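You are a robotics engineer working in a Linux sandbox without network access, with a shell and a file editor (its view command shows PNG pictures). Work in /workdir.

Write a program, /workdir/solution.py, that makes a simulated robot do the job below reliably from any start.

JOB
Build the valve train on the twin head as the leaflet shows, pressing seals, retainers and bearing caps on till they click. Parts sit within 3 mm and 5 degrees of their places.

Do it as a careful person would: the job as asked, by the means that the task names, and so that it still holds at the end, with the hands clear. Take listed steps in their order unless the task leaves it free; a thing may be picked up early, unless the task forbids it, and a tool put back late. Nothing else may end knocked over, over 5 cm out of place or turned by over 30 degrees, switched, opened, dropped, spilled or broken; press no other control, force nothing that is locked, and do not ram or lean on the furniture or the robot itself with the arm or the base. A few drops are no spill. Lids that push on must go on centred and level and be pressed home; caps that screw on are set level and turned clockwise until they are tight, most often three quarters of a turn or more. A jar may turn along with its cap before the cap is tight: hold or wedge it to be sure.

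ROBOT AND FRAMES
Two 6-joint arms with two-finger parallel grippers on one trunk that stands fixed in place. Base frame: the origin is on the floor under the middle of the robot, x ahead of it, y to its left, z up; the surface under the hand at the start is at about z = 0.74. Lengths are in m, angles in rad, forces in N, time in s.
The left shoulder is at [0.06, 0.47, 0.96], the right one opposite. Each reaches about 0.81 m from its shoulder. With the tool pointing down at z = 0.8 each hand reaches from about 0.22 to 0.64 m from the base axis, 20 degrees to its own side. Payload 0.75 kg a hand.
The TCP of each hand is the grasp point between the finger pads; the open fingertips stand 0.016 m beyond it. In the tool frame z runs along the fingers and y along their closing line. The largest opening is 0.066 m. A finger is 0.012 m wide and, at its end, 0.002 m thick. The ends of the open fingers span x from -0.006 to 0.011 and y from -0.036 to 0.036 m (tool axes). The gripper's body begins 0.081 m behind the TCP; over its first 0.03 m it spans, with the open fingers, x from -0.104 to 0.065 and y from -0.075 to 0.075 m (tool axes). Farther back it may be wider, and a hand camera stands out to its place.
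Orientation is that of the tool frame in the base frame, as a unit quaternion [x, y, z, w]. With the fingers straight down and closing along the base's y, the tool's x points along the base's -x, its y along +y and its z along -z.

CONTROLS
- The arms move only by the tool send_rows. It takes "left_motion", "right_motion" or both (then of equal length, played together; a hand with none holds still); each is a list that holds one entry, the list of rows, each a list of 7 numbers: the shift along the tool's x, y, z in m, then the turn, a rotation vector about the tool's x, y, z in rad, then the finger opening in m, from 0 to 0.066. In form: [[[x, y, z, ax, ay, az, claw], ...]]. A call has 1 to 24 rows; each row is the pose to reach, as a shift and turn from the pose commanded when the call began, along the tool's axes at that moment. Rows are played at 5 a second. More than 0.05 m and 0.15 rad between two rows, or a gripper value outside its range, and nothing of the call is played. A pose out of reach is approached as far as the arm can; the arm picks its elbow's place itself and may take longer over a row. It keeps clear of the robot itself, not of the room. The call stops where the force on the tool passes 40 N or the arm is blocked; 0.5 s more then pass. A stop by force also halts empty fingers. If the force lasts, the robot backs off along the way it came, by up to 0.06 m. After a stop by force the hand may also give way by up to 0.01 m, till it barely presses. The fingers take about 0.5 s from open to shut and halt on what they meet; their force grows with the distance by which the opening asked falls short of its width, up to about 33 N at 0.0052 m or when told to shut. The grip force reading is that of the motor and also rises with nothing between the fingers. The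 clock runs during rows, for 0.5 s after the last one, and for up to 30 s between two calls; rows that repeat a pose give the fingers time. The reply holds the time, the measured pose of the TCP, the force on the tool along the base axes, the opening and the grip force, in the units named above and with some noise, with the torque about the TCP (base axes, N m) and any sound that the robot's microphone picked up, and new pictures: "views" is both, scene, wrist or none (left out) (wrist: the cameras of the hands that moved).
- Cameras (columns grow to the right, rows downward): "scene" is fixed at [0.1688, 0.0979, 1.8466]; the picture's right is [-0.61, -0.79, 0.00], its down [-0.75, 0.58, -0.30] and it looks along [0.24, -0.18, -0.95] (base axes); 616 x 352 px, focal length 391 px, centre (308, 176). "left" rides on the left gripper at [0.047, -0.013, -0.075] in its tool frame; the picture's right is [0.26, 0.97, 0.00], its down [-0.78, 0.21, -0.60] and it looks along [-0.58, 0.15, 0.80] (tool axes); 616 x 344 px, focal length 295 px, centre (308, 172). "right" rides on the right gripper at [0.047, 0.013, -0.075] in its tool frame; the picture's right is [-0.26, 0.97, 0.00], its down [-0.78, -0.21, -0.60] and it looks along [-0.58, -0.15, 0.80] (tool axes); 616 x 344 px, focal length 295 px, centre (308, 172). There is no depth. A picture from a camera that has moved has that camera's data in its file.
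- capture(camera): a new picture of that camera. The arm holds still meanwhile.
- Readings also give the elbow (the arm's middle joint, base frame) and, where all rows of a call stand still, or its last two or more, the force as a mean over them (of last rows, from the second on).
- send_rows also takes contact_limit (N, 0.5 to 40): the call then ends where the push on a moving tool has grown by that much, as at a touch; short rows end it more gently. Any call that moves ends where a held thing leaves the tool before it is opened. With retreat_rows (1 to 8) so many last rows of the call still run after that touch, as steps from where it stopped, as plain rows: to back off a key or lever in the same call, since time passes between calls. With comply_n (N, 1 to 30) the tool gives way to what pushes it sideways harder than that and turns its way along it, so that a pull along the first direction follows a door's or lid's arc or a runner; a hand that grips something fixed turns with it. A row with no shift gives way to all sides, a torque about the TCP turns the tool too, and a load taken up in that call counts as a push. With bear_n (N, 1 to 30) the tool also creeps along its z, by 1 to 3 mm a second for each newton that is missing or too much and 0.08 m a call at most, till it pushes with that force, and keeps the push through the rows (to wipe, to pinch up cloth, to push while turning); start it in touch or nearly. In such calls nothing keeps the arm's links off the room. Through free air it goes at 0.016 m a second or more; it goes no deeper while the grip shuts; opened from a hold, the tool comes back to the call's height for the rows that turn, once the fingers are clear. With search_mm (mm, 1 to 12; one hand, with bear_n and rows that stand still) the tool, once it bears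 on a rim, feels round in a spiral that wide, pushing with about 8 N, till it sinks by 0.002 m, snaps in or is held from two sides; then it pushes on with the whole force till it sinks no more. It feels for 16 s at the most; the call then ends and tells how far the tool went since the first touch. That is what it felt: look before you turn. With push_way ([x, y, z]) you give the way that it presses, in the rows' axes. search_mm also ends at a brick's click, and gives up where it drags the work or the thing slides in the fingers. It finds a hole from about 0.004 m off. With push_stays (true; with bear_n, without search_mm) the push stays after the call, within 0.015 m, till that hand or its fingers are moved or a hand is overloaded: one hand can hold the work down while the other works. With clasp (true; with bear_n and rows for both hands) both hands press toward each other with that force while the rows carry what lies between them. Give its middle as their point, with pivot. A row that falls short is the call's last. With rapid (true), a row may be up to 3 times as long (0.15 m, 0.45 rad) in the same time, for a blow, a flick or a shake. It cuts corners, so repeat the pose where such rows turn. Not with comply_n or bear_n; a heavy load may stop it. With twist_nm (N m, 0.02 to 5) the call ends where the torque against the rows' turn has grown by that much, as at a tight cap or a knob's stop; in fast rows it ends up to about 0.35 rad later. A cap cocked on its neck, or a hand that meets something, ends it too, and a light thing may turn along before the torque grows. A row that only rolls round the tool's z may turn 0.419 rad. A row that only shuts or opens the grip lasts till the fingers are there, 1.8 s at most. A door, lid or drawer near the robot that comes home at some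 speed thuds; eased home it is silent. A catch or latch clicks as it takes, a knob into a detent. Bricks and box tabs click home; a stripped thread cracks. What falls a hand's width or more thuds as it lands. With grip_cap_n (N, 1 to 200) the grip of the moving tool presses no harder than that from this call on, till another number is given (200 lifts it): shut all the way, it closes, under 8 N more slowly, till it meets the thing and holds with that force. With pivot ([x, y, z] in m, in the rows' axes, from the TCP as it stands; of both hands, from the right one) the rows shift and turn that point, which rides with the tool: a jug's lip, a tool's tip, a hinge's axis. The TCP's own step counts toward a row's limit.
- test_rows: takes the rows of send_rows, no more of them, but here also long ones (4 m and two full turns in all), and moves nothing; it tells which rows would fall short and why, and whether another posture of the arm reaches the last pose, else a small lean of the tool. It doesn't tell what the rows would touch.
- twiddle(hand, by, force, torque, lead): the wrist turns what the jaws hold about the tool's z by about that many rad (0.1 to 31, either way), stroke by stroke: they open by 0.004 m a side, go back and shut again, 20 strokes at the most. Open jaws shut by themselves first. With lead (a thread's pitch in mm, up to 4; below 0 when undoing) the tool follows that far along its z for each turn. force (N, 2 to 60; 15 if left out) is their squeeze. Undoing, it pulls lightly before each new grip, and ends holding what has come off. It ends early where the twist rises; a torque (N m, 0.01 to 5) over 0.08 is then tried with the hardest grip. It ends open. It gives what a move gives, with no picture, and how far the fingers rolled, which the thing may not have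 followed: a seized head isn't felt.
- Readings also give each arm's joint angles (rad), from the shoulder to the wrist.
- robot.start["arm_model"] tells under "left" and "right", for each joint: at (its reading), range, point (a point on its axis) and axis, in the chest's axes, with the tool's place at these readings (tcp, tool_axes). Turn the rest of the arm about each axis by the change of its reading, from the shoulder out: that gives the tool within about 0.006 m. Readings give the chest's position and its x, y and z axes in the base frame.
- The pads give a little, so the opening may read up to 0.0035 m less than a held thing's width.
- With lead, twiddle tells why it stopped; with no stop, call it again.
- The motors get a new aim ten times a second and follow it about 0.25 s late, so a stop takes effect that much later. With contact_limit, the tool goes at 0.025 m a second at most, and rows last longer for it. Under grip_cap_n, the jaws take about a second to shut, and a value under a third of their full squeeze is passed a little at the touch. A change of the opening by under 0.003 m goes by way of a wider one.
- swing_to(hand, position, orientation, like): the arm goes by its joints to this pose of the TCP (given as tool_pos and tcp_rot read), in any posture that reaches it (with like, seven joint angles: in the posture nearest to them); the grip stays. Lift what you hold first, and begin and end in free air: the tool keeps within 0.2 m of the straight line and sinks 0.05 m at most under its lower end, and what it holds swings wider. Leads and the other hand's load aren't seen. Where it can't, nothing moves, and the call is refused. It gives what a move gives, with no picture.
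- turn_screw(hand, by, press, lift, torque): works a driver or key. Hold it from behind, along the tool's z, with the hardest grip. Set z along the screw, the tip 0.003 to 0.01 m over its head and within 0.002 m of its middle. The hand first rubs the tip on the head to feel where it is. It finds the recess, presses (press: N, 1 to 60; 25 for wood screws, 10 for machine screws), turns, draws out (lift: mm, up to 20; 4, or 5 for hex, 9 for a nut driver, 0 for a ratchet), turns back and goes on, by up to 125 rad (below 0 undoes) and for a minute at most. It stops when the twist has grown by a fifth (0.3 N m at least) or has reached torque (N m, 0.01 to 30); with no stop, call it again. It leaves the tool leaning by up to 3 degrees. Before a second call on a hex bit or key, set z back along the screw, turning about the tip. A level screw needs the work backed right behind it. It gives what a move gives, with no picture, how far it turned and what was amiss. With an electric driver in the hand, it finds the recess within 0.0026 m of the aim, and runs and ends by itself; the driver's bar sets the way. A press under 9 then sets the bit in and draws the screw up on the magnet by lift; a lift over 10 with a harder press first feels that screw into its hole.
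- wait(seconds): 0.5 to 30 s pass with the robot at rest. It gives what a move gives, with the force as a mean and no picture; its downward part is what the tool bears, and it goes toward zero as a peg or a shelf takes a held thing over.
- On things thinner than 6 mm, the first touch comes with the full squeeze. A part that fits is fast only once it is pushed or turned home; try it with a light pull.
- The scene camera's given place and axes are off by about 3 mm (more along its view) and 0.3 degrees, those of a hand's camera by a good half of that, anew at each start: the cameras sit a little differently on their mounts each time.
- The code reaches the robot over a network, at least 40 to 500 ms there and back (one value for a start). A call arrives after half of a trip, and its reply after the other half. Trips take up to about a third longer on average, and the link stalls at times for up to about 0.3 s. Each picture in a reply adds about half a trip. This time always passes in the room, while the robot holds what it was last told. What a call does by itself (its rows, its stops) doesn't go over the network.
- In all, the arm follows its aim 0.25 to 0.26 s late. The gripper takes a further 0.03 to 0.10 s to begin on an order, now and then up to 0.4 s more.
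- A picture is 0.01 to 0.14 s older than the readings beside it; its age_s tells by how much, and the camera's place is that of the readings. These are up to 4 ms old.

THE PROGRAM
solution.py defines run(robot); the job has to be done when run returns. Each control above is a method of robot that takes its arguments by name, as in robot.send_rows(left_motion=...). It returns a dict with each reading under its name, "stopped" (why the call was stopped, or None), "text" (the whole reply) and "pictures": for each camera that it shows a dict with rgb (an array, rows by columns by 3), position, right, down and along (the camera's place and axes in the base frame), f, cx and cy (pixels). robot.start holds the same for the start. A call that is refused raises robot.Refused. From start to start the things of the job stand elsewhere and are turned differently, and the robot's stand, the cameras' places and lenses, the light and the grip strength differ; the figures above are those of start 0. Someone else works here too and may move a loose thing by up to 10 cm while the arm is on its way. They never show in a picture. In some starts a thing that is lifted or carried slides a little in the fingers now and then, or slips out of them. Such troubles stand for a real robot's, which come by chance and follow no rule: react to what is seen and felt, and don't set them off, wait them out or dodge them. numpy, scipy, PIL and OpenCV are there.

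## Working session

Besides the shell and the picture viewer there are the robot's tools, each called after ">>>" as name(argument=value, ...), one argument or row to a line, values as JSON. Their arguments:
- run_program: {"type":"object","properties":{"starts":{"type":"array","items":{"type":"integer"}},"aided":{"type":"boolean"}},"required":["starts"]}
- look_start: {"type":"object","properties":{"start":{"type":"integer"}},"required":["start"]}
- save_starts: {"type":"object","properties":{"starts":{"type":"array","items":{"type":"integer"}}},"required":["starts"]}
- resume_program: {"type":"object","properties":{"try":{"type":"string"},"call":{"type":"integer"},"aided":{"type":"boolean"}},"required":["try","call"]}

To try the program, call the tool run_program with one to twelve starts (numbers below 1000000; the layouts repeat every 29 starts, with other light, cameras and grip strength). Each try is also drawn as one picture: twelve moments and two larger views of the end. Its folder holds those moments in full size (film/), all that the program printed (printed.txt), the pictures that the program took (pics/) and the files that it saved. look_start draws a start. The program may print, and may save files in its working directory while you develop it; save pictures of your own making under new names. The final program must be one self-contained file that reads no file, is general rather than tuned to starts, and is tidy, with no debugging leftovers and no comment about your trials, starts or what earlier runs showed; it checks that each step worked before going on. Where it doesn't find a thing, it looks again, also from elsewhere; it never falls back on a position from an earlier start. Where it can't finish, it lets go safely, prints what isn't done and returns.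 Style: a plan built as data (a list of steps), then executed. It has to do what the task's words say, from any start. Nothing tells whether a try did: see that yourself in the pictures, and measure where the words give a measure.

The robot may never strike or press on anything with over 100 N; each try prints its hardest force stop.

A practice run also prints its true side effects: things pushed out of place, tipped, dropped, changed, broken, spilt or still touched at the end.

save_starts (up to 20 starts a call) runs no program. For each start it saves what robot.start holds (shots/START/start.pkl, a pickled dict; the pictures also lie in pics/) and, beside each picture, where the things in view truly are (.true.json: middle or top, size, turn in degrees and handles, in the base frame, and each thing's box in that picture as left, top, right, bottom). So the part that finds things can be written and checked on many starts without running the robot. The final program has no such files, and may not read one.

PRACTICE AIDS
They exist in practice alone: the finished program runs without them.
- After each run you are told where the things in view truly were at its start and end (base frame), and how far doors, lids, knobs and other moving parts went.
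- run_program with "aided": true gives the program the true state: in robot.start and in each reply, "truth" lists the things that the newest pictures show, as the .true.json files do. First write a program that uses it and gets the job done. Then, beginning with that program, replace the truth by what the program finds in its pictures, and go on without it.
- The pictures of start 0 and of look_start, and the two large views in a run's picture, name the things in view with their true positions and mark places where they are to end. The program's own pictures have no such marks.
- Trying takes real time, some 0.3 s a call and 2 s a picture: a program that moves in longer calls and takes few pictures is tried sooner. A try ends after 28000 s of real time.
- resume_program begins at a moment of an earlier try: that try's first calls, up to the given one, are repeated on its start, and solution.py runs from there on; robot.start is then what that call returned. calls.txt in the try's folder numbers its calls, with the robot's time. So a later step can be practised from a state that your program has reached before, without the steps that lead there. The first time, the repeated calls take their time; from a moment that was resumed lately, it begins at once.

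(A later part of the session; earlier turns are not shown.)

```bash
cd /workdir && wc -l src/*.py && cat mk.sh && cat src/a_base.py src/b_edges.py src/b_hand.py
```

```text
    98 src/a_base.py
   345 src/b_edges.py
    49 src/b_hand.py
   231 src/c_things.py
   230 src/d_arm.py
   284 src/e_space.py
    82 src/f_head.py
    93 src/g_world.py
   217 src/h_find.py
   165 src/i_place.py
   325 src/j_carry.py
    62 src/k_plan.py
  2181 total
#!/bin/sh
cd /workdir
if [ "$1" = final ]; then cat src/*.py | grep -v '^ *\(note\|mark\)(' > solution.py
else cat src/*.py dev/x3.py $1 > solution.py; echo 'run=spied(run)' >> solution.py; fi
python -c "import solution"; date
import itertools
import math
import re
from collections import namedtuple
from functools import cached_property

import cv2
import numpy as np
from scipy.optimize import least_squares, linear_sum_assignment
from scipy.spatial.transform import Rotation

cv2.setNumThreads(1)
MM = 1e-3
DEG = math.pi / 180
EX, EY, EZ = np.eye(3)
HANDS = ("left", "right")


# ---------------------------------------------------------------- geometry

def turn(vector):
    return cv2.Rodrigues(np.asarray(vector, float).reshape(3, 1))[0]


def turn_of(matrix):
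    return Rotation.from_matrix(matrix).as_rotvec()


def about_z(angle):
    c, s = math.cos(angle), math.sin(angle)
    return np.array([[c, -s, 0], [s, c, 0], [0, 0, 1.0]])


def about_y(angle):
    c, s = math.cos(angle), math.sin(angle)
    return np.array([[c, 0, s], [0, 1, 0], [-s, 0, c]])


def norm(vector):
    return float(np.linalg.norm(vector))


def unit(vector):
    return np.asarray(vector, float) / (np.linalg.norm(vector, axis=-1, keepdims=True) + 1e-12)


def wrap(angle):
    return (angle + math.pi) % (2 * math.pi) - math.pi


def turn_between(a, b):
    """The shortest turn that takes the direction a to the direction b."""
    axis = np.cross(a, b)
    if norm(axis) < 1e-9:
        axis = np.cross(a, EX if abs(a[0]) < 0.9 else EY) * 1e-9
    return turn(axis / norm(axis) * math.atan2(norm(axis), np.dot(a, b)))


def angle_between(a, b):
    return math.atan2(norm(np.cross(a, b)), np.dot(a, b))


class Pose:
    """A place and a turn; a @ b chains poses, a(points) maps points."""

    def __init__(self, p=(0, 0, 0), r=None):
        self.p = np.array(p, float)
        self.r = np.eye(3) if r is None else np.array(r, float)

    def __matmul__(self, other):
        return Pose(self.p + self.r @ other.p, self.r @ other.r)

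    def __call__(self, points):
        return np.asarray(points) @ self.r.T + self.p

    @property
    def inv(self):
        return Pose(-self.p @ self.r, self.r.T)

    @property
    def yaw(self):
        return math.atan2(self.r[1, 0], self.r[0, 0])

    def shifted(self, shift):
        return Pose(self.p + shift, self.r)

    def nudged(self, step, pivot=None):
        """Shifted by step[:3] and turned by step[3:] about the pivot, in outer axes."""
        pivot = self.p if pivot is None else pivot
        r = turn(step[3:])
        return Pose(pivot + r @ (self.p - pivot) + step[:3], r @ self.r)

    def step_from(self, other):
        return np.r_[self.p - other.p, turn_of(self.r @ other.r.T)]


def level(x, y, z, yaw=0.0):
    return Pose((x, y, z), about_z(yaw))


# ---------------------------------------------------------------- wire models

class Shape:
    """Sample points along a thing's edges, and the solids that hide them. Given in mm."""

    def __init__(self, spacing=2.0):
        self.spacing = spacing
        self.points, self.tangents = np.zeros((0, 3)), np.zeros((0, 3))
        self.boxes, self.rods, self.flanks = [], [], np.zeros((0, 7))

    def _add(self, points, tangents):
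        self.points = np.vstack([self.points, points * MM])
        self.tangents = np.vstack([self.tangents, unit(tangents)])

    def _along(self, a, b):
        n = max(2, int(round(norm(b - a) / self.spacing)))
        return a + np.outer((np.arange(n) + 0.5) / n, b - a)

    def line(self, a, b):
        a, b = np.array(a, float), np.array(b, float)
        points = self._along(a, b)
        self._add(points, np.tile(b - a, (len(points), 1)))

    def rectangle(self, x0, x1, y0, y1, z):
        corners = [(x0, y0, z), (x1, y0, z), (x1, y1, z), (x0, y1, z)]
        for i in range(4):
            self.line(corners[i - 1], corners[i])

    def ring(self, centre, radius, axes=(EX, EY), arc=(0, 360)):
        n = max(10, int(round(radius * (arc[1] - arc[0]) * DEG / self.spacing * 1.3)))
        a = (arc[0] + (np.arange(n) + 0.5) / n * (arc[1] - arc[0]))[:, None] * DEG
        u, v = axes
        self._add(np.array(centre) + radius * (np.cos(a) * u + np.sin(a) * v), np.cos(a) * v - np.sin(a) * u)

    def box(self, x0, x1, y0, y1, z0, z1, edges=""):
        """A solid block; edges names those that show: t(op), b(ottom), u(pright)."""
        self.boxes.append(np.sort([[x0, y0, z0], [x1, y1, z1]], axis=0) * MM)
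        if "t" in edges:
            self.rectangle(x0, x1, y0, y1, z1)
        if "b" in edges:
            self.rectangle(x0, x1, y0, y1, z0)
        if "u" in edges:
            for x in (x0, x1):
                for y in (y0, y1):
                    self.line((x, y, z0), (x, y, z1))

    def rod(self, a, b, radius, edges="s"):
        """A solid cylinder; edges names those that show: s(ides), its ends a and b."""
        a, b = np.array(a, float), np.array(b, float)
        axis = unit(b - a)
        self.rods.append(np.r_[a * MM, axis, norm(b - a) * MM, radius * MM])
        u = unit(np.cross(EY, axis))
        for name, end in (("a", a), ("b", b)):
            if name in edges:
                self.ring(end, radius, (u, np.cross(axis, u)))
        if "s" in edges:
            self.flanks = np.vstack([self.flanks, *(np.r_[point * MM, axis, radius * MM] for point in self._along(a, b))])

    def outline(self, eye):
        """Edge points and their directions as seen from eye, in the shape's own frame."""
        across = eye - self.flanks[:, :3]
        across -= self.flanks[:, 3:6] * (across * self.flanks[:, 3:6]).sum(1, keepdims=True)
        seen = np.linalg.norm(across, axis=1) > 1.5 * self.flanks[:, 6]
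        across, (spine, axis, radius) = across[seen], np.split(self.flanks[seen], (3, 6), 1)
        sine = radius / np.linalg.norm(across, axis=1, keepdims=True)
        toward, aside = unit(across) * radius * sine, np.cross(axis, unit(across)) * radius * np.sqrt(1 - sine ** 2)
        return np.vstack([self.points, spine + toward + aside, spine + toward - aside]), np.vstack([self.tangents, axis, axis])

    def front(self, points, eye, grow=0.0):
        """How far along the way from each point to the eye (own frame) the last solid ends; -1 where none is met."""
        way = eye - points
        spans = [(np.zeros((1, len(points))), np.full((1, len(points)), -1.0))]
        if self.boxes:
            boxes = np.array(self.boxes)
            inverse = 1 / np.where(abs(way) < 1e-9, 1e-9, way)
            t0 = (boxes[:, None, 0] - grow - points) * inverse
            t1 = (boxes[:, None, 1] + grow - points) * inverse
            spans.append((np.minimum(t0, t1).max(2), np.maximum(t0, t1).min(2)))
        if self.rods:
            rods = np.array(self.rods)
            axis, length, radius = rods[:, 3:6], rods[:, 6:7], rods[:, 7:8] + grow
            offset = points - rods[:, None, :3]
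            h, dh = np.einsum("kni,ki->kn", offset, axis), axis @ way.T
            dh = np.where(abs(dh) < 1e-9, 1e-9, dh)
            a = (way ** 2).sum(1) - dh ** 2 + 1e-12
            b = np.einsum("kni,ni->kn", offset, way) - h * dh
            root = np.sqrt(np.maximum(b * b - a * ((offset ** 2).sum(2) - h * h - radius ** 2), 0))
            t0, t1 = (-grow - h) / dh, (length + grow - h) / dh
            spans.append((np.maximum((-b - root) / a, np.minimum(t0, t1)), np.minimum((root - b) / a, np.maximum(t0, t1))))
        enter, leave = (np.vstack(ends) for ends in zip(*spans))
        return np.where(np.maximum(enter, 0) < np.minimum(leave, 1), leave, -1).max(0)

    def distance(self, points):
        """How far each point (own frame) lies outside the solids."""
        nearest = np.full(len(points), np.inf)
        for low, high in self.boxes:
            nearest = np.minimum(nearest, outside(np.maximum(low - points, points - high)))
        for rod in self.rods:
            offset = points - rod[:3]
            h = offset @ rod[3:6]
            aside = np.sqrt(np.maximum((offset ** 2).sum(1) - h * h, 0))
            nearest = np.minimum(nearest, outside(np.c_[aside - rod[7], np.maximum(-h, h - rod[6])]))
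        return nearest

    @cached_property
    def bounds(self):
        corners = [corner for box in self.boxes for corner in box]
        for rod in self.rods:
            width = rod[7] * np.sqrt(np.maximum(1 - rod[3:6] ** 2, 0))
            corners += [end + side * width for end in (rod[:3], rod[:3] + rod[6] * rod[3:6]) for side in (1, -1)]
        return np.min(corners, 0), np.max(corners, 0)


def outside(excess):
    return np.sqrt((np.maximum(excess, 0) ** 2).sum(1)) + np.minimum(excess.max(1), 0)


def hidden(points, eye, bodies, grow=0.0):
    """Which points lie behind or in one of the bodies (shape, pose)."""
    result = np.zeros(len(points), bool)
    for shape, pose in bodies:
        back = pose.inv
        result |= shape.front(back(points), back(eye), grow) >= 0
    return result


# ---------------------------------------------------------------- pictures

MAT_COLOUR = np.array([100.0, 130.0, 165.0])


def ramp(value, zero, one):
    return np.clip((value - zero) / (one - zero), 0, 1)


def contrast(tone, a, b):
    return (tone[..., a] - tone[..., b]) / (tone[..., a] + tone[..., b] + 20)


# Paints: each turns a picture in nominal light, with so many pixels to the metre, into one that brings something out.

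def plain(tone, scale):
    return tone


def lightened(tone, scale):
    return 23 * np.sqrt(tone)


def rubber_edges(tone, scale):
    light = lightened(tone, scale)
    return np.dstack([2.2 * (light[..., 1] - light[..., 2]), 0.8 * light[..., 1]])


def rubber(tone, scale):
    return ramp(contrast(tone, 1, 2), -0.06, 0.03) * ramp(contrast(tone, 1, 0), 0.06, 0.14)


def coil(tone, scale):
    """The blue of springs, closed up between the coils."""
    size = int(np.clip(11 * MM * scale, 3, 35)) | 1
    blue = (255 * ramp(contrast(tone, 2, 1), 0.14, 0.25)).astype(np.uint8)
    closed = cv2.morphologyEx(blue, cv2.MORPH_CLOSE, cv2.getStructuringElement(cv2.MORPH_ELLIPSE, (size, size)))
    return closed.astype(np.float32) / 255


def coil_edges(tone, scale):
    return 80 * cv2.GaussianBlur(coil(tone, scale), (0, 0), 0.7)


def black(tone, scale):
    return ramp(tone[..., 2], 140, 105) * ramp(contrast(tone, 2, 0), 0.23, 0.18) * ramp(contrast(tone, 1, 2), 0.03, 0)


def grey(tone, scale):
    return ramp(contrast(tone, 2, 0), 0.2, 0.14)


def white(tone, scale):
    return grey(tone, scale) * ramp(tone[..., 1], 140, 180)


def brass(tone, scale):
    return ramp(contrast(tone, 0, 2), 0.08, 0.2) * (tone[..., 0] > 0.9 * tone[..., 1])


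class View:
    """A picture with its camera's pose (x right, y down, z along)."""

    def __init__(self, picture):
        self.rgb = np.asarray(picture["rgb"], np.uint8)
        self.f = float(picture["f"])
        self.centre = np.array([picture["cx"] - 0.5, picture["cy"] - 0.5])
        u, _, v = np.linalg.svd(np.array([picture["right"], picture["down"], picture["along"]], float).T)
        self.pose = Pose(picture["position"], u @ v)
        self.covered = np.zeros(self.rgb.shape[:2], np.uint8)
        self.mat = MAT_COLOUR

    def project(self, points):
        local = (np.asarray(points) - self.pose.p) @ self.pose.r
        depth = np.maximum(local[..., 2:], 1e-3)
        return local[..., :2] / depth * self.f + self.centre

    def scale(self, point):
        """Pixels to the metre at a point."""
        return self.f / max((point - self.pose.p) @ self.pose.r[:, 2], 0.02)

    def ray(self, pixels):
        flat = (np.asarray(pixels, float) - self.centre) / self.f
        return np.concatenate([flat, np.ones(flat.shape[:-1] + (1,))], -1) @ self.pose.r.T

    def at_height(self, pixels, z):
        rays = self.ray(pixels)
        return self.pose.p + rays * (z - self.pose.p[2]) / np.minimum(rays[..., 2:], -1e-3)

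    def open_at(self, pixels, margin=2):
        """Which pixels lie in the picture and are not behind a finger."""
        h, w = self.covered.shape
        u, v = np.moveaxis(np.rint(np.clip(pixels, -1, 1e4)).astype(int), -1, 0)
        inside = (u >= margin) & (v >= margin) & (u < w - margin) & (v < h - margin)
        return inside & (self.covered[np.clip(v, 0, h - 1), np.clip(u, 0, w - 1)] == 0)

    def shows(self, points, margin=2):
        return self.open_at(self.project(points), margin)

    def painted(self, paint, scale, low=(0, 0), high=(None, None)):
        tone = self.rgb[low[1]:high[1], low[0]:high[0]] * (MAT_COLOUR / self.mat).astype(np.float32)
        return paint(cv2.GaussianBlur(tone, (0, 0), 0.7), scale)

    def sample(self, pixels, paint, scale):
        """The painted picture at the pixels (rows, ..., 2)."""
        flat, size, margin = pixels.reshape(-1, 2), np.array(self.rgb.shape[1::-1]), 4 + 8 * MM * scale
        low = np.clip(flat.min(0) - margin, 0, size - 2).astype(int)
        image = self.painted(paint, scale, low, np.clip(flat.max(0) + margin, low + 2, size).astype(int))
        places = (pixels - low).astype(np.float32).reshape(len(pixels), -1, 2)
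        found = cv2.remap(image, places, None, cv2.INTER_LINEAR, borderMode=cv2.BORDER_REPLICATE)
        return found.reshape(pixels.shape[:-1] + image.shape[2:])

    def balance(self, usual):
        """Takes the mat's colour as the measure of the light; the usual one where little mat shows."""
        pixels = self.rgb[::4, ::4][self.covered[::4, ::4] == 0] + 1.0
        red, green, blue = pixels.T
        matlike = (blue > 1.35 * red) & (blue < 2.2 * red) & (blue > 1.1 * green) & (blue < 1.5 * green) & (green > 60)
        self.mat = np.median(pixels[matlike], 0) if matlike.sum() > 500 else usual


def edge_profiles(view, pixels, normals, reach, paint, scale):
    """How strong an edge lies across each normal, at whole pixels from -reach to reach."""
    spots = pixels[:, None] + np.arange(-reach - 1, reach + 2)[:, None] * normals[:, None]
    lanes = spots[:, :, None] + np.array([-1, 0, 1])[:, None] * (normals[:, ::-1] * (1, -1))[:, None, None]
    values = view.sample(lanes, paint, scale).reshape(lanes.shape[:3] + (-1,))
    ahead, aside = values[:, 2:] - values[:, :-2], values[:, :, 2] - values[:, :, 0]
    across = np.sqrt(((3 * ahead[:, :, 0] + 10 * ahead[:, :, 1] + 3 * ahead[:, :, 2]) ** 2).mean(2)) / 32
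    along = np.sqrt(((3 * aside[:, :-2] + 10 * aside[:, 1:-1] + 3 * aside[:, 2:]) ** 2).mean(2)) / 32
    return across, (along < 0.55 * across + 0.5) & view.open_at(spots[:, 1:-1], 1)


def find_edges(view, pixels, normals, reach, paint, scale, keep=3):
    """The few strongest edges along each normal: their offsets (px) and strengths (0 to 1)."""
    strength, valid = edge_profiles(view, pixels, normals, reach + 1, paint, scale)
    before, here, after = strength[:, :-2], strength[:, 1:-1], strength[:, 2:]
    peaks = np.where((here >= before) & (here > after) & valid[:, 1:-1] & (here > 2.5), here, 0)
    offsets = np.arange(-reach, reach + 1) + 0.5 * (after - before) / np.maximum(2 * here - before - after, 1e-3)
    best = np.argsort(-peaks, 1)[:, :keep]
    peaks = np.take_along_axis(peaks, best, 1)
    weights = np.minimum(peaks / 12, 1) * np.sqrt(peaks / (peaks[:, :1] + 1e-6))
    return np.where(peaks > 0, np.take_along_axis(offsets, best, 1), 99), weights


def visible_edges(view, bodies, blockers=()):
    """The edge points of the bodies (shape, pose) that the view shows, with their normals in it."""
    eye = view.pose.p
    points, tangents = [], []
    for shape, pose in bodies:
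        p, t = shape.outline(pose.inv(eye))
        points.append(pose(p))
        tangents.append(t @ pose.r.T)
    points, tangents = np.vstack(points), np.vstack(tangents)
    keep = view.shows(points, 3)
    points, tangents = points[keep], tangents[keep]
    for group, grow in ((bodies, -0.35 * MM), (blockers, 1.2 * MM)):
        keep = ~hidden(points, eye, group, grow)
        points, tangents = points[keep], tangents[keep]
    pixels = view.project(points)
    ahead = view.project(points + 0.1 * MM * tangents) - pixels
    normals = unit(ahead)[:, ::-1] * (1, -1)
    heading = np.rint(np.arctan2(normals[:, 1], normals[:, 0]) * 4 / math.pi) % 4
    cells = np.floor(pixels / 2.5) @ (4, 4000) + heading
    keep = np.unique(cells, return_index=True)[1]
    return points[keep], pixels[keep], normals[keep]


def edge_jacobian(view, points, normals, pivot):
    """Pixels along each normal for a shift of the points and a turn about the pivot."""
    local = (points - view.pose.p) @ view.pose.r
    slope = np.c_[normals, -(normals * local[:, :2]).sum(1) / local[:, 2]] * (view.f / local[:, 2:])
    slope = slope @ view.pose.r.T
    return np.c_[slope, np.cross(points - pivot, slope)]


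def spread(shift, tilt, spin=None, height=None):
    """The weight matrix of a guess that is good to so many mm and degrees."""
    sigma = np.r_[np.array([shift, shift, shift if height is None else height]) * MM,
                  np.array([tilt, tilt, tilt if spin is None else spin]) * DEG]
    return np.diag(sigma ** -2.0)


class Fit:
    """Where a thing's edges fit best, how well, and how sure that is."""

    def __init__(self, pose, share=0.0, count=0, weight=None, cost=0.0):
        self.pose, self.share, self.count, self.cost = pose, share, count, cost
        self.weight = np.zeros((6, 6)) if weight is None else weight


def fit_edges(views, shapes, guess, prior, reaches=(6, 3, 2), blockers=(), anchor=None, paint=plain):
    """Moves a rigid group of shapes (shape, pose in the group) till its edges lie on the views' edges."""
    pose, anchor = guess, anchor or guess
    result = Fit(pose)
    for reach in reaches:
        rows, offsets, strengths = [], [], []
        for view in views:
            points, pixels, normals = visible_edges(view, [(s, pose @ p) for s, p in shapes], blockers)
            if len(points):
                found, strength = find_edges(view, pixels, normals, reach, paint, view.scale(pose.p))
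                rows.append(edge_jacobian(view, points, normals, pose.p))
                offsets.append(found)
                strengths.append(strength)
        if sum(map(len, rows)) < 6:
            return Fit(pose)
        rows, offsets, strengths = np.vstack(rows), np.vstack(offsets), np.vstack(strengths)
        drift, step = pose.step_from(anchor), np.zeros(6)
        for scale in np.geomspace(0.7 * reach, max(0.5, 0.15 * reach), 6):
            miss = offsets - (rows @ step)[:, None]
            votes = strengths * np.exp(-0.5 * (miss / scale) ** 2)
            votes /= (votes.sum(1, keepdims=True) + 0.15) * max(scale, 0.8) ** 2
            weight = rows.T @ (rows * votes.sum(1)[:, None])
            step += np.linalg.solve(weight + prior, rows.T @ (votes * miss).sum(1) - prior @ (drift + step))
        miss = offsets - (rows @ step)[:, None]
        hits = (np.minimum(2 * strengths, 1) * np.exp(-0.5 * (miss / 0.8) ** 2)).max(1)
        pose = pose.nudged(step)
        result = Fit(pose, hits.mean(), hits.sum(), weight, (drift + step) @ prior @ (drift + step))
    return result


# ---------------------------------------------------------------- the gripper as its camera sees it

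OPEN = 66 * MM
TIP = 16.3 * MM
# Corners of a finger in the tool frame (mm), y counted outward from its half of the opening.
FAR_TIP, NEAR_TIP, HEEL = (-1.4, 0, 16.3), (8.35, 0, 16.3), (8.35, 2, 16.3)
FAR_ROOT, NEAR_ROOT = (-23.8, 6.3, -45.8), (17.9, 22.6, -30.8)
FINGER_HULLS = (
    [FAR_TIP, NEAR_TIP, HEEL, (-28, 7.5, -58), (-28, 30, -58), (20.5, 28.5, -44), (18, 6, -44)],
    [(21 + 10.3 * math.cos(a), y, -52.5 + 10.3 * math.sin(a)) for a in np.arange(16) * math.pi / 8 for y in (9.5, 25)]
    + [(-28, 9.5, -58), (-28, 30, -58), (28, 30, -62), (-28, 9.5, -85), (-28, 40, -85)])


def on_finger(corners, side, gap):
    return (np.array(corners, float) + (0, gap / MM / 2, 0)) * (1, side, 1)


def finger_edges(gap):
    shape = Shape(1.0)
    for side in (1, -1):
        for a, b, end in ((FAR_TIP, FAR_ROOT, 0.75), (FAR_TIP, NEAR_TIP, 0.9), (HEEL, NEAR_ROOT, 0.75)):
            a, b = on_finger([a, b], side, gap)
            shape.line(a + 0.07 * (b - a), a + end * (b - a))
    return shape


def cover_fingers(view, mount, gap):
    """Marks the pixels that the fingers hide."""
    for side in (1, -1):
        for hull in FINGER_HULLS:
            local = mount.inv(on_finger(hull, side, gap) * MM)
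            pixels = local[:, :2] / np.maximum(local[:, 2:], 4 * MM) * view.f + view.centre
            cv2.fillConvexPoly(view.covered, cv2.convexHull(np.rint(pixels).astype(np.int32)), 1)
    view.covered = cv2.dilate(view.covered, np.ones((5, 5), np.uint8))


def tool_pose(reply, hand):
    return Pose(reply[hand + "_tool_pos"], Rotation.from_quat(reply[hand + "_tcp_rot"]).as_matrix())


def find_mount(reply, hand):
    """The camera's pose in the tool frame, set right by where it sees the fingers."""
    view = View(reply["pictures"][hand])
    view.pose = tool_pose(reply, hand).inv @ view.pose
    edges = finger_edges(reply[hand + "_finger_gap"])
    fit = fit_edges([view], [(edges, Pose())], Pose(), spread(2, 0.15), (16, 10, 5, 3, 2))
    return fit.pose.inv @ view.pose if fit.share > 0.5 else view.pose
```

```bash
cd /workdir && cat src/c_things.py src/d_arm.py
```

```text
# ---------------------------------------------------------------- the things of the job (sizes in mm)

TABLE = 0.74
STEMS = (-63, -21, 21, 63)
STEM_TIP = 106.5
DOWEL_TOP = 90.7
HOUSING_FOOT = 81.5
HOUSING_TOP = HOUSING_FOOT + 21
TOWER_TOP = 42.2
AXLE = HOUSING_FOOT + TOWER_TOP


def head_shape():
    """Its x points to the sprocket's end, and z up from the table."""
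    shape = Shape(2.5)
    shape.box(-134.7, 134.7, -59.6, 59.6, 0.2, 12, "tb")
    shape.box(-112.9, 112.9, -41.9, 41.9, 12, 58.2, "tu")
    shape.box(-110, 110, -39.25, 39.25, 12, 62, "t")
    shape.rectangle(59.7, 110.2, -56.8, -47.1, 12)
    for end in (1, -1):
        shape.box(end * 86.4, end * 109.4, -25.3, 25.3, 62, 81.4, "tu")
        shape.rod((end * 98, 0, 81.4), (end * 98, 0, DOWEL_TOP - 2), 3.7, "sa")
        shape.ring((end * 98, 0, DOWEL_TOP), 2.5)
        for side in (1, -1):
            shape.ring((end * 126, side * 51, 12.2), 5.5)
    shape.spacing = 1.5
    for x in STEMS:
        shape.rod((x, 0, 73.5), (x, 0, STEM_TIP), 2.65, "sb")
        shape.rod((x, 0, 63.3), (x, 0, 73.5), 4.5, "sab")
        shape.rod((x, 0, 62), (x, 0, 63.3), 9, "b")
    return shape


def seal_shape():
    shape = Shape(0.8)
    shape.rod((0, 0, 0.2), (0, 0, 9), 7, "sa")
    shape.rod((0, 0, 9.5), (0, 0, 13), 6.4, "sab")
    shape.ring((0, 0, 13), 3)
    shape.ring((0, 0, 0), 4.9)
    return shape


def spring_shape():
    shape = Shape(1.5)
    shape.rod((0, 0, 0.4), (0, 0, 35.6), 11.8, "sab")
    return shape


def retainer_shape():
    shape = Shape(1.0)
    shape.rod((0, 0, 3.5), (0, 0, 11), 12, "sab")
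    shape.rod((0, 0, 0), (0, 0, 3.5), 8, "")
    shape.ring((0, 0, 11), 5.2)
    return shape


def tappet_shape():
    shape = Shape(1.2)
    shape.rod((0, 0, 0.6), (0, 0, 23), 15, "sa")
    shape.rod((0, 0, 23), (0, 0, 24), 14.3, "b")
    return shape


def housing_shape():
    shape = Shape(2.0)
    shape.box(-110.5, 110.5, -25.4, 25.4, 0, 21, "tbu")
    for x in STEMS:
        shape.ring((x, 0, 21), 15.75)
    for end in (1, -1):
        shape.box(end * 88.5, end * 107.5, -25.4, 25.4, 21, 32)
        for side in (1, -1):
            shape.box(end * 88.5, end * 107.5, side * 10.1, side * 25.4, 21, TOWER_TOP, "t")
            shape.rod((end * 98.2, side * 18, TOWER_TOP), (end * 98.2, side * 18, 48.5), 2.5, "sb")
            for x in (88.5, 107.5):
                shape.line((end * x, side * 25.4, 21), (end * x, side * 25.4, TOWER_TOP))
    return shape


def camshaft_shape():
    """Its x runs along the shaft to the sprocket, from midway between the journals."""
    shape = Shape(1.5)

    def piece(x0, x1, radius, edges):
        shape.rod((x0, 0, 0), (x1, 0, 0), radius, edges)

    breaks = [-83.8] + [x + side * 6 for x in STEMS for side in (-1, 1)] + [83.8]
    for x0, x1 in zip(breaks[::2], breaks[1::2]):
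        piece(x0, x1, 7.6, "sab")
    for x in STEMS:
        piece(x - 6, x + 6, 12, "")
    for end in (1, -1):
        piece(end * 84, end * 86, 12.2, "a")
        piece(end * 86, end * 108.2, 9.8, "sb")
    piece(108.2, 115, 7.6, "s")
    piece(115, 120.5, 20, "sab")
    return shape


def cap_shape():
    """Its x runs along the camshaft."""
    shape = Shape(1.2)
    shape.box(-8.55, 8.55, -24.65, 24.65, 16.7, 18, "t")
    shape.box(-9.9, 9.9, -25, 25, 0, 16.7)
    for side in (1, -1):
        shape.ring((0, side * 18, 18), 3.5)
        shape.ring((side * 9.9, 0, -1), 10.1, (EY, EZ), (20, 160))
        shape.line((-9.9, side * 25, 0.3), (9.9, side * 25, 0.3))
        for end in (1, -1):
            shape.line((end * 9.9, side * 10, 0.3), (end * 9.9, side * 25, 0.3))
            shape.line((end * 9.9, side * 25, 0), (end * 9.9, side * 25, 16.7))
    return shape


def rest_shape():
    shape = Shape()
    shape.box(-110, 110, -22, 22, 0, 6, "t")
    for end in (1, -1):
        shape.box(end * 91, end * 105, -19, 19, 6, 19)
        for side in (1, -1):
            shape.box(end * 91, end * 105, side * 11, side * 19, 6, 31)
    return shape


def board_shape():
    shape = Shape(3.0)
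    shape.box(-125, 125, -135, 135, 0, 6, "t")
    return shape


def seal_skin():
    """Where a seal is green, and where it is not."""
    green, other = Shape(), Shape()
    green.rod((0, 0, 9.2), (0, 0, 13), 6.4)
    green.rod((0, 0, 0.2), (0, 0, 1), 4.4)
    other.rod((0, 0, 0.3), (0, 0, 9.1), 7)
    other.rod((0, 0, 12), (0, 0, 13.1), 2.8)
    return green, other


def camshaft_skin():
    """Where the camshaft is black, and where it is not."""
    dark, other = Shape(), Shape()
    dark.rod((-110, 0, 0), (115, 0, 0), 7.6)
    dark.rod((115, 0, 0), (120.5, 0, 0), 20)
    for x0, x1, radius in [(x - 6, x + 6, 12) for x in STEMS] + [(-108, -84, 10), (84, 108, 10)]:
        other.rod((x0, 0, 0), (x1, 0, 0), radius)
    return dark, other


class Looks:
    """How a thing shows: its shape, its colour and where it has it, and the height (mm) of its clearest outline."""

    def __init__(self, shape, colour, edges, rim, skin=None, symmetry=0):
        self.shape, self.colour, self.edges, self.rim = shape, colour, edges, rim * MM
        self.skin = skin or (shape, Shape())
        self.round = not symmetry
        self.spins = np.arange(symmetry or 24) * 2 * math.pi / (symmetry or 24)
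        low, high = shape.bounds
        self.middle, self.size = (low + high) / 2, high - low
        self.large = self.size.max() > 0.1


class Kind(Looks):
    """A kind of part: how it looks, where the fingertips take it, and its seats on the head.

    On the way down to a seat its foot passes the heights entry (below which it may touch something) and gate
    (below which the fit is close); the fingertips must stay above the height floor.
    """

    def __init__(self, name, looks, widths, tips, seats, entry, gate, floor, click=False):
        super().__init__(*looks)
        self.name, self.widths, self.click = name, widths, click
        self.tips = np.array(tips) * MM
        self.seats = [Pose(np.array(seat) * MM) for seat in seats]
        self.entry, self.gate, self.floor = (np.array([entry, gate, floor]) - seats[0][2]) * MM

    def width(self, azimuth):
        """How wide it is for fingers that lean toward this azimuth of its own frame."""
        return MM * (self.widths if self.round else self.widths[round(azimuth / DEG) % 360])


def on_stems(z):
    return [(x, 0, z) for x in STEMS]


HEAD = head_shape()
BOARD = Looks(board_shape(), white, plain, 6, None, 2)
REST = Looks(rest_shape(), grey, plain, 6, None, 2)
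SEAL = Kind("stem seal", (seal_shape(), rubber, rubber_edges, 12, seal_skin()), 14, (0, 0, 2.5),
            on_stems(65), entry=STEM_TIP, gate=STEM_TIP, floor=63.5, click=True)
SPRING = Kind("valve spring", (spring_shape(), coil, coil_edges, 18), 23.6, (0, 0, 21),
              on_stems(62), entry=STEM_TIP, gate=78, floor=63.5)
RETAINER = Kind("spring retainer", (retainer_shape(), black, lightened, 11), 24, (0, 0, 4.3),
                on_stems(95), entry=STEM_TIP, gate=STEM_TIP, floor=97.5, click=True)
HOUSING = Kind("cam housing", (housing_shape(), grey, plain, 21, None, 2), {0: 52, 180: 52}, (0, 0, 5),
               [(0, 0, HOUSING_FOOT)], entry=STEM_TIP, gate=DOWEL_TOP, floor=63.5)
TAPPET = Kind("tappet", (tappet_shape(), grey, plain, 24), 30, (0, 0, 14.5),
              on_stems(86), entry=STEM_TIP, gate=HOUSING_TOP, floor=HOUSING_TOP + 1)
CAMSHAFT = Kind("camshaft", (camshaft_shape(), black, lightened, 0, camshaft_skin(), 1), {0: 16, 180: 16}, (5, 0, -4.5),
                [(0, 0, AXLE)], entry=AXLE + 14, gate=AXLE + 12, floor=111)
CAP = Kind("bearing cap", (cap_shape(), grey, plain, 18, None, 2), {0: 52, 90: 20, 180: 52, 270: 20}, (0, 0, 5),
           [(end * 98.2, 0, AXLE) for end in (1, -1)], entry=AXLE + 8, gate=AXLE + 6.3, floor=AXLE, click=True)


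class Part:
    """A loose part, where it was last seen."""

    def __init__(self, kind, pose, score=1.0):
        self.kind, self.pose, self.score = kind, pose, score

    @property
    def middle(self):
        return self.pose(self.kind.middle)

    @property
    def lean(self):
        return angle_between(self.pose.r[:, 2], EZ)

    def like(self, other):
        """Of the poses that the part's symmetry makes the same, the one nearest to the other."""
        kind, pose = self.kind, self.pose
        if kind is SPRING and pose.r[:, 2] @ other.r[:, 2] < 0:
            pose = pose @ END_FOR_END
        if kind.round:
            return Pose(pose.p, turn_between(other.r[:, 2], pose.r[:, 2]) @ other.r)
        return max((pose @ level(0, 0, 0, spin) for spin in kind.spins), key=lambda p: p.r[:, 0] @ other.r[:, 0])


END_FOR_END = Pose(2 * SPRING.middle, about_y(math.pi))


# ---------------------------------------------------------------- the arms

UPPER_ARM, ELBOW_OFFSET, FOREARM, WRIST = 0.3058, 0.1956, 0.3002, 0.1997
SHOULDERS = {"left": np.array([0.06, 0.47, 0.96]), "right": np.array([0.06, -0.47, 0.96])}
DOWN = np.diag([-1.0, 1, -1])
LOWEST = np.array([-2.9, -1.7, 0.55, -2.3, 0.22, -2.95])
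HIGHEST = np.array([2.9, 1.205, 3.0, 2.3, 2.12, 2.95])
# The least turn of each joint that is worth taking up its friction for.
TAKE_UP = np.array([1, 2.5, 2.5, 2, 2, 2]) * 1e-3
# How far off the readings may be: joint zeros, bending under weight, the shoulder's place, the camera's aim.
ERROR_SPREAD = np.r_[np.array([1.5, 0.6, 0.8, 3, 2.5, 2.5, 0.5, 0.5, 0.5]) * DEG, [1.0 * MM] * 3, [0.15 * DEG] * 3]


def forward(hand, q):
    """The tool's pose for the angles of waist, shoulder, elbow, forearm roll, wrist and tool roll."""
    waist = about_z(q[0])
    forearm = waist @ about_y(q[1] + q[2])
    tool = forearm @ about_z(q[3]) @ about_y(q[4]) @ about_z(q[5])
    elbow = SHOULDERS[hand] + UPPER_ARM * (waist @ about_y(q[1] + ELBOW_OFFSET))[:, 2]
    return Pose(elbow + FOREARM * forearm[:, 2] + WRIST * tool[:, 2], tool)


def inverse(hand, pose):
    x, y, z = pose.p - WRIST * pose.r[:, 2] - SHOULDERS[hand]
    waist, out = math.atan2(y, x), math.hypot(x, y)
    bend = math.acos(max(-1, min(1, (out ** 2 + z ** 2 - UPPER_ARM ** 2 - FOREARM ** 2) / (2 * UPPER_ARM * FOREARM))))
    upper = math.atan2(out, z) - math.atan2(FOREARM * math.sin(bend), UPPER_ARM + FOREARM * math.cos(bend))
    m = (about_z(waist) @ about_y(upper + bend)).T @ pose.r
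    return np.array([waist, upper - ELBOW_OFFSET, bend + ELBOW_OFFSET, math.atan2(m[1, 2], m[0, 2]),
                     math.acos(max(-1, min(1, m[2, 2]))), math.atan2(m[2, 1], -m[2, 0])])


def joint_errors(q, errors):
    upper, fore = math.sin(q[1] + ELBOW_OFFSET), math.sin(q[1] + q[2])
    loads = np.array([0, (upper + fore) / 2 - 0.8, fore - 0.9, 0, math.sin(q[1] + q[2] + q[4] * math.cos(q[3])), 0])
    return errors[:6] + loads * errors[[6, 6, 7, 7, 8, 8]]


def true_pose(hand, q, errors):
    pose = forward(hand, q + joint_errors(q, errors))
    return Pose(pose.p + errors[9:12], pose.r @ turn(errors[12:]))


def dead_band(q):
    """How far below and above a joint's angle its aim may lie without moving it, by weight and friction."""
    out = UPPER_ARM * math.sin(q[1] + ELBOW_OFFSET) + FOREARM * math.sin(q[1] + q[2])
    middle = np.array([0, 7.5 - 60 * out, -7, 0, -2, 0]) * 1e-3
    half = np.array([3.2, 31 * max(out, 0.1), 5, 3, 4, 3]) * 1e-3
    return np.array([middle - half, middle + half])


def jacobian(hand, q, point):
    """The shift of a point of the tool, and the tool's turn, for a turn of each joint."""
    here = forward(hand, q) @ Pose(point)
    return np.array([(forward(hand, q + step) @ Pose(point)).step_from(here) for step in np.eye(6) * 1e-4]).T / 1e-4


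def leaning(azimuth, tilt):
    """The tool's turn when it points down and its tips lean out toward the azimuth."""
    return about_z(azimuth) @ about_y(-tilt) @ DOWN


class Arm:
    """One arm: what it reads, what it was last told, and how its readings err."""

    def __init__(self, robot, hand):
        self.robot, self.hand = robot, hand
        self.errors = np.zeros(len(ERROR_SPREAD))
        self.mount = find_mount(robot.start, hand)
        self.mat = MAT_COLOUR
        self.claw = OPEN
        self.sounds = set()
        self.read(robot.start)
        self.aim, self.adrift = self.q, True

    def read(self, reply):
        self.reply = reply
        self.q = inverse(self.hand, tool_pose(reply, self.hand))
        self.gap, self.force = reply[self.hand + "_finger_gap"], np.array(reply[self.hand + "_wrist_force"])
        self.sounds |= set(re.findall("[a-z]+", " ".join(re.findall("heard:.*", reply["text"]))))

    @property
    def pose(self):
        return self.pose_at(self.q)

    def pose_at(self, q):
        return true_pose(self.hand, q, self.errors)

    def joints_for(self, pose):
        q = inverse(self.hand, Pose(pose.p - self.errors[9:12], pose.r @ turn(-self.errors[12:])))
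        return q - joint_errors(q - self.errors[:6], self.errors)

    def miss(self, goal, point):
        """How far a point of the tool is from where the goal has it."""
        return goal(point) - self.pose(point)

    def anchor(self):
        """In free air: gives the arm an aim that is known exactly, after the robot chose one of its own."""
        if self.adrift:
            aim = self.q + dead_band(self.q).mean(0)
            pose = forward(self.hand, aim)
            try:
                self.played(aim, self.robot.swing_to(
                    hand=self.hand, position=pose.p.tolist(), orientation=Rotation.from_matrix(pose.r).as_quat().tolist(),
                    like=list(self.reply[self.hand + "_joint angles"])))
                self.adrift = bool(self.reply["stopped"])
            except self.robot.Refused:
                pass

    def aims_for(self, path, sticking=False):
        """The aims that lead the joints along the path. sticking: allows for more friction if there is more now."""
        aims, last, play = [], self.q, self.aim - self.q
        for q in path:
            low, high = dead_band(q)
            if sticking:
                low, high = np.minimum(low, play), np.maximum(high, play)
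            play = np.clip(play + (high - low) * (q - last) / TAKE_UP, low, high)
            aims.append(q + play)
            last = q
        return aims

    def paced(self, aims):
        """The aims, with more of them between those that lie too far apart for one row."""
        done, ahead = [self.aim], list(aims)
        while ahead:
            step = forward(self.hand, ahead[0]).step_from(forward(self.hand, done[-1]))
            if norm(step[:3]) > 0.049 or norm(step[3:]) > 0.147:
                ahead.insert(0, (done[-1] + ahead[0]) / 2)
            else:
                done.append(ahead.pop(0))
        return done[1:] or done

    def rows_for(self, aims):
        back = forward(self.hand, self.aim).inv
        steps = [back @ forward(self.hand, aim) for aim in aims]
        return [[[*step.p.tolist(), *turn_of(step.r).tolist(), float(self.claw)] for step in steps]]

    def played(self, aim, reply, own_way=False):
        """Books a call's outcome. Where the robot chose its own way, its aim is guessed from the readings."""
        self.read(reply)
        if reply["stopped"]:
            self.aim, self.adrift = self.q, True
        elif own_way or "out of reach" in reply["text"]:
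            self.aim, self.adrift = self.q + dead_band(self.q)[1], True
        else:
            self.aim = aim

    def play(self, aims, rest=0, look=False, **options):
        """Plays aims, then rests so many rows. Returns why it stopped, if it did."""
        return play_together({self: aims}, rest, look, **options)

    def run(self, path, rest=0, look=False, **options):
        return self.play(self.aims_for(path), rest, look, **options)

    def look(self, anew=False):
        """The hand camera's picture: that of the last reply, if it has one."""
        if anew or self.hand not in (self.reply.get("pictures") or {}):
            self.play([], look=True)
        view = View(self.reply["pictures"][self.hand])
        view.arm, view.q, view.pose = self, self.q, self.pose @ self.mount
        cover_fingers(view, self.mount, self.gap)
        view.balance(self.mat)
        self.mat = view.mat
        return view

    def grip(self, claw, **options):
        self.claw = min(max(claw, 0), OPEN)
        return self.play([], rest=1, **options)

    def straight(self, goal, step=0.025):
        """Joint angles along the straight way to the goal."""
        start = self.pose
        way = goal.step_from(start)
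        count = math.ceil(max(norm(way[:3]) / step, norm(way[3:]) / 0.1, 0.1))
        return [self.joints_for(start.nudged(way * (i + 1) / count)) for i in range(count)]

    def sweep(self, start, end):
        """Joint angles evenly from start to end, as few as the rows allow."""
        places = [forward(self.hand, start + (end - start) * i / 6) for i in range(7)]
        steps = [b.step_from(a) for a, b in zip(places, places[1:])]
        count = math.ceil(6 * max(max(norm(s[:3]) / 0.042, norm(s[3:]) / 0.13, 0.01) for s in steps))
        return [start + (end - start) * (i + 1) / count for i in range(count)]

    def settle(self, goal, point, within):
        """Corrects till a point of the tool is within so much of the goal along each axis. Returns what it misses by."""
        for _ in range(3):
            if (abs(self.miss(goal, point)) > within).any():
                self.play(self.aims_for([self.joints_for(goal)], sticking=True))
        return self.miss(goal, point)

    def nudge(self, goal, point, slack):
        """A small correction of a point of the tool, mostly by the joints that have little friction.

        slack: how far off each of the three shifts and three turns may stay.
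        """
        miss = (goal @ Pose(point)).step_from(self.pose @ Pose(point))
        if norm(miss[:2]) > 3 * MM:
            return self.run([self.joints_for(goal)])
        ease = np.diag(1 / np.array([0.01, 0.0012, 0.0015, 0.006, 0.012, 0.015]))
        rows = np.vstack([jacobian(self.hand, self.q, point) / slack[:, None], ease])
        step = np.linalg.lstsq(rows, np.r_[miss / slack, np.zeros(6)], rcond=None)[0]
        return self.play(self.aims_for([self.q + step], sticking=True))

    def push(self, point, depth):
        """Aims so much deeper that a point of the tool presses harder straight down."""
        lever = -jacobian(self.hand, self.q, point)[2]
        return self.play([self.aim + lever * depth / (lever @ lever)])

    def ease(self):
        """Takes back what the arm presses with, without moving it."""
        return self.play([self.q + dead_band(self.q).mean(0)])


def play_together(aims, rest=0, look=False, **options):
    """Plays each arm's aims in the same calls. Returns why they stopped, if they did."""
    aims = {arm: arm.paced(way) for arm, way in aims.items()}
    count = max(map(len, aims.values())) + rest
    aims = {arm: (way + way[-1:] * count)[:count] for arm, way in aims.items()}
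    robot = next(iter(aims)).robot
    for first in range(0, count, 24):
        chunks = {arm: way[first:first + 24] for arm, way in aims.items()}
        rows = {arm.hand + "_motion": arm.rows_for(chunk) for arm, chunk in chunks.items()}
        reply = robot.send_rows(**rows, **options, **({"views": "wrist"} if look and first + 24 >= count else {}))
        for arm, chunk in chunks.items():
            arm.played(chunk[-1], reply, "bear_n" in options)
        if reply["stopped"]:
            return reply["stopped"]
    return None
```

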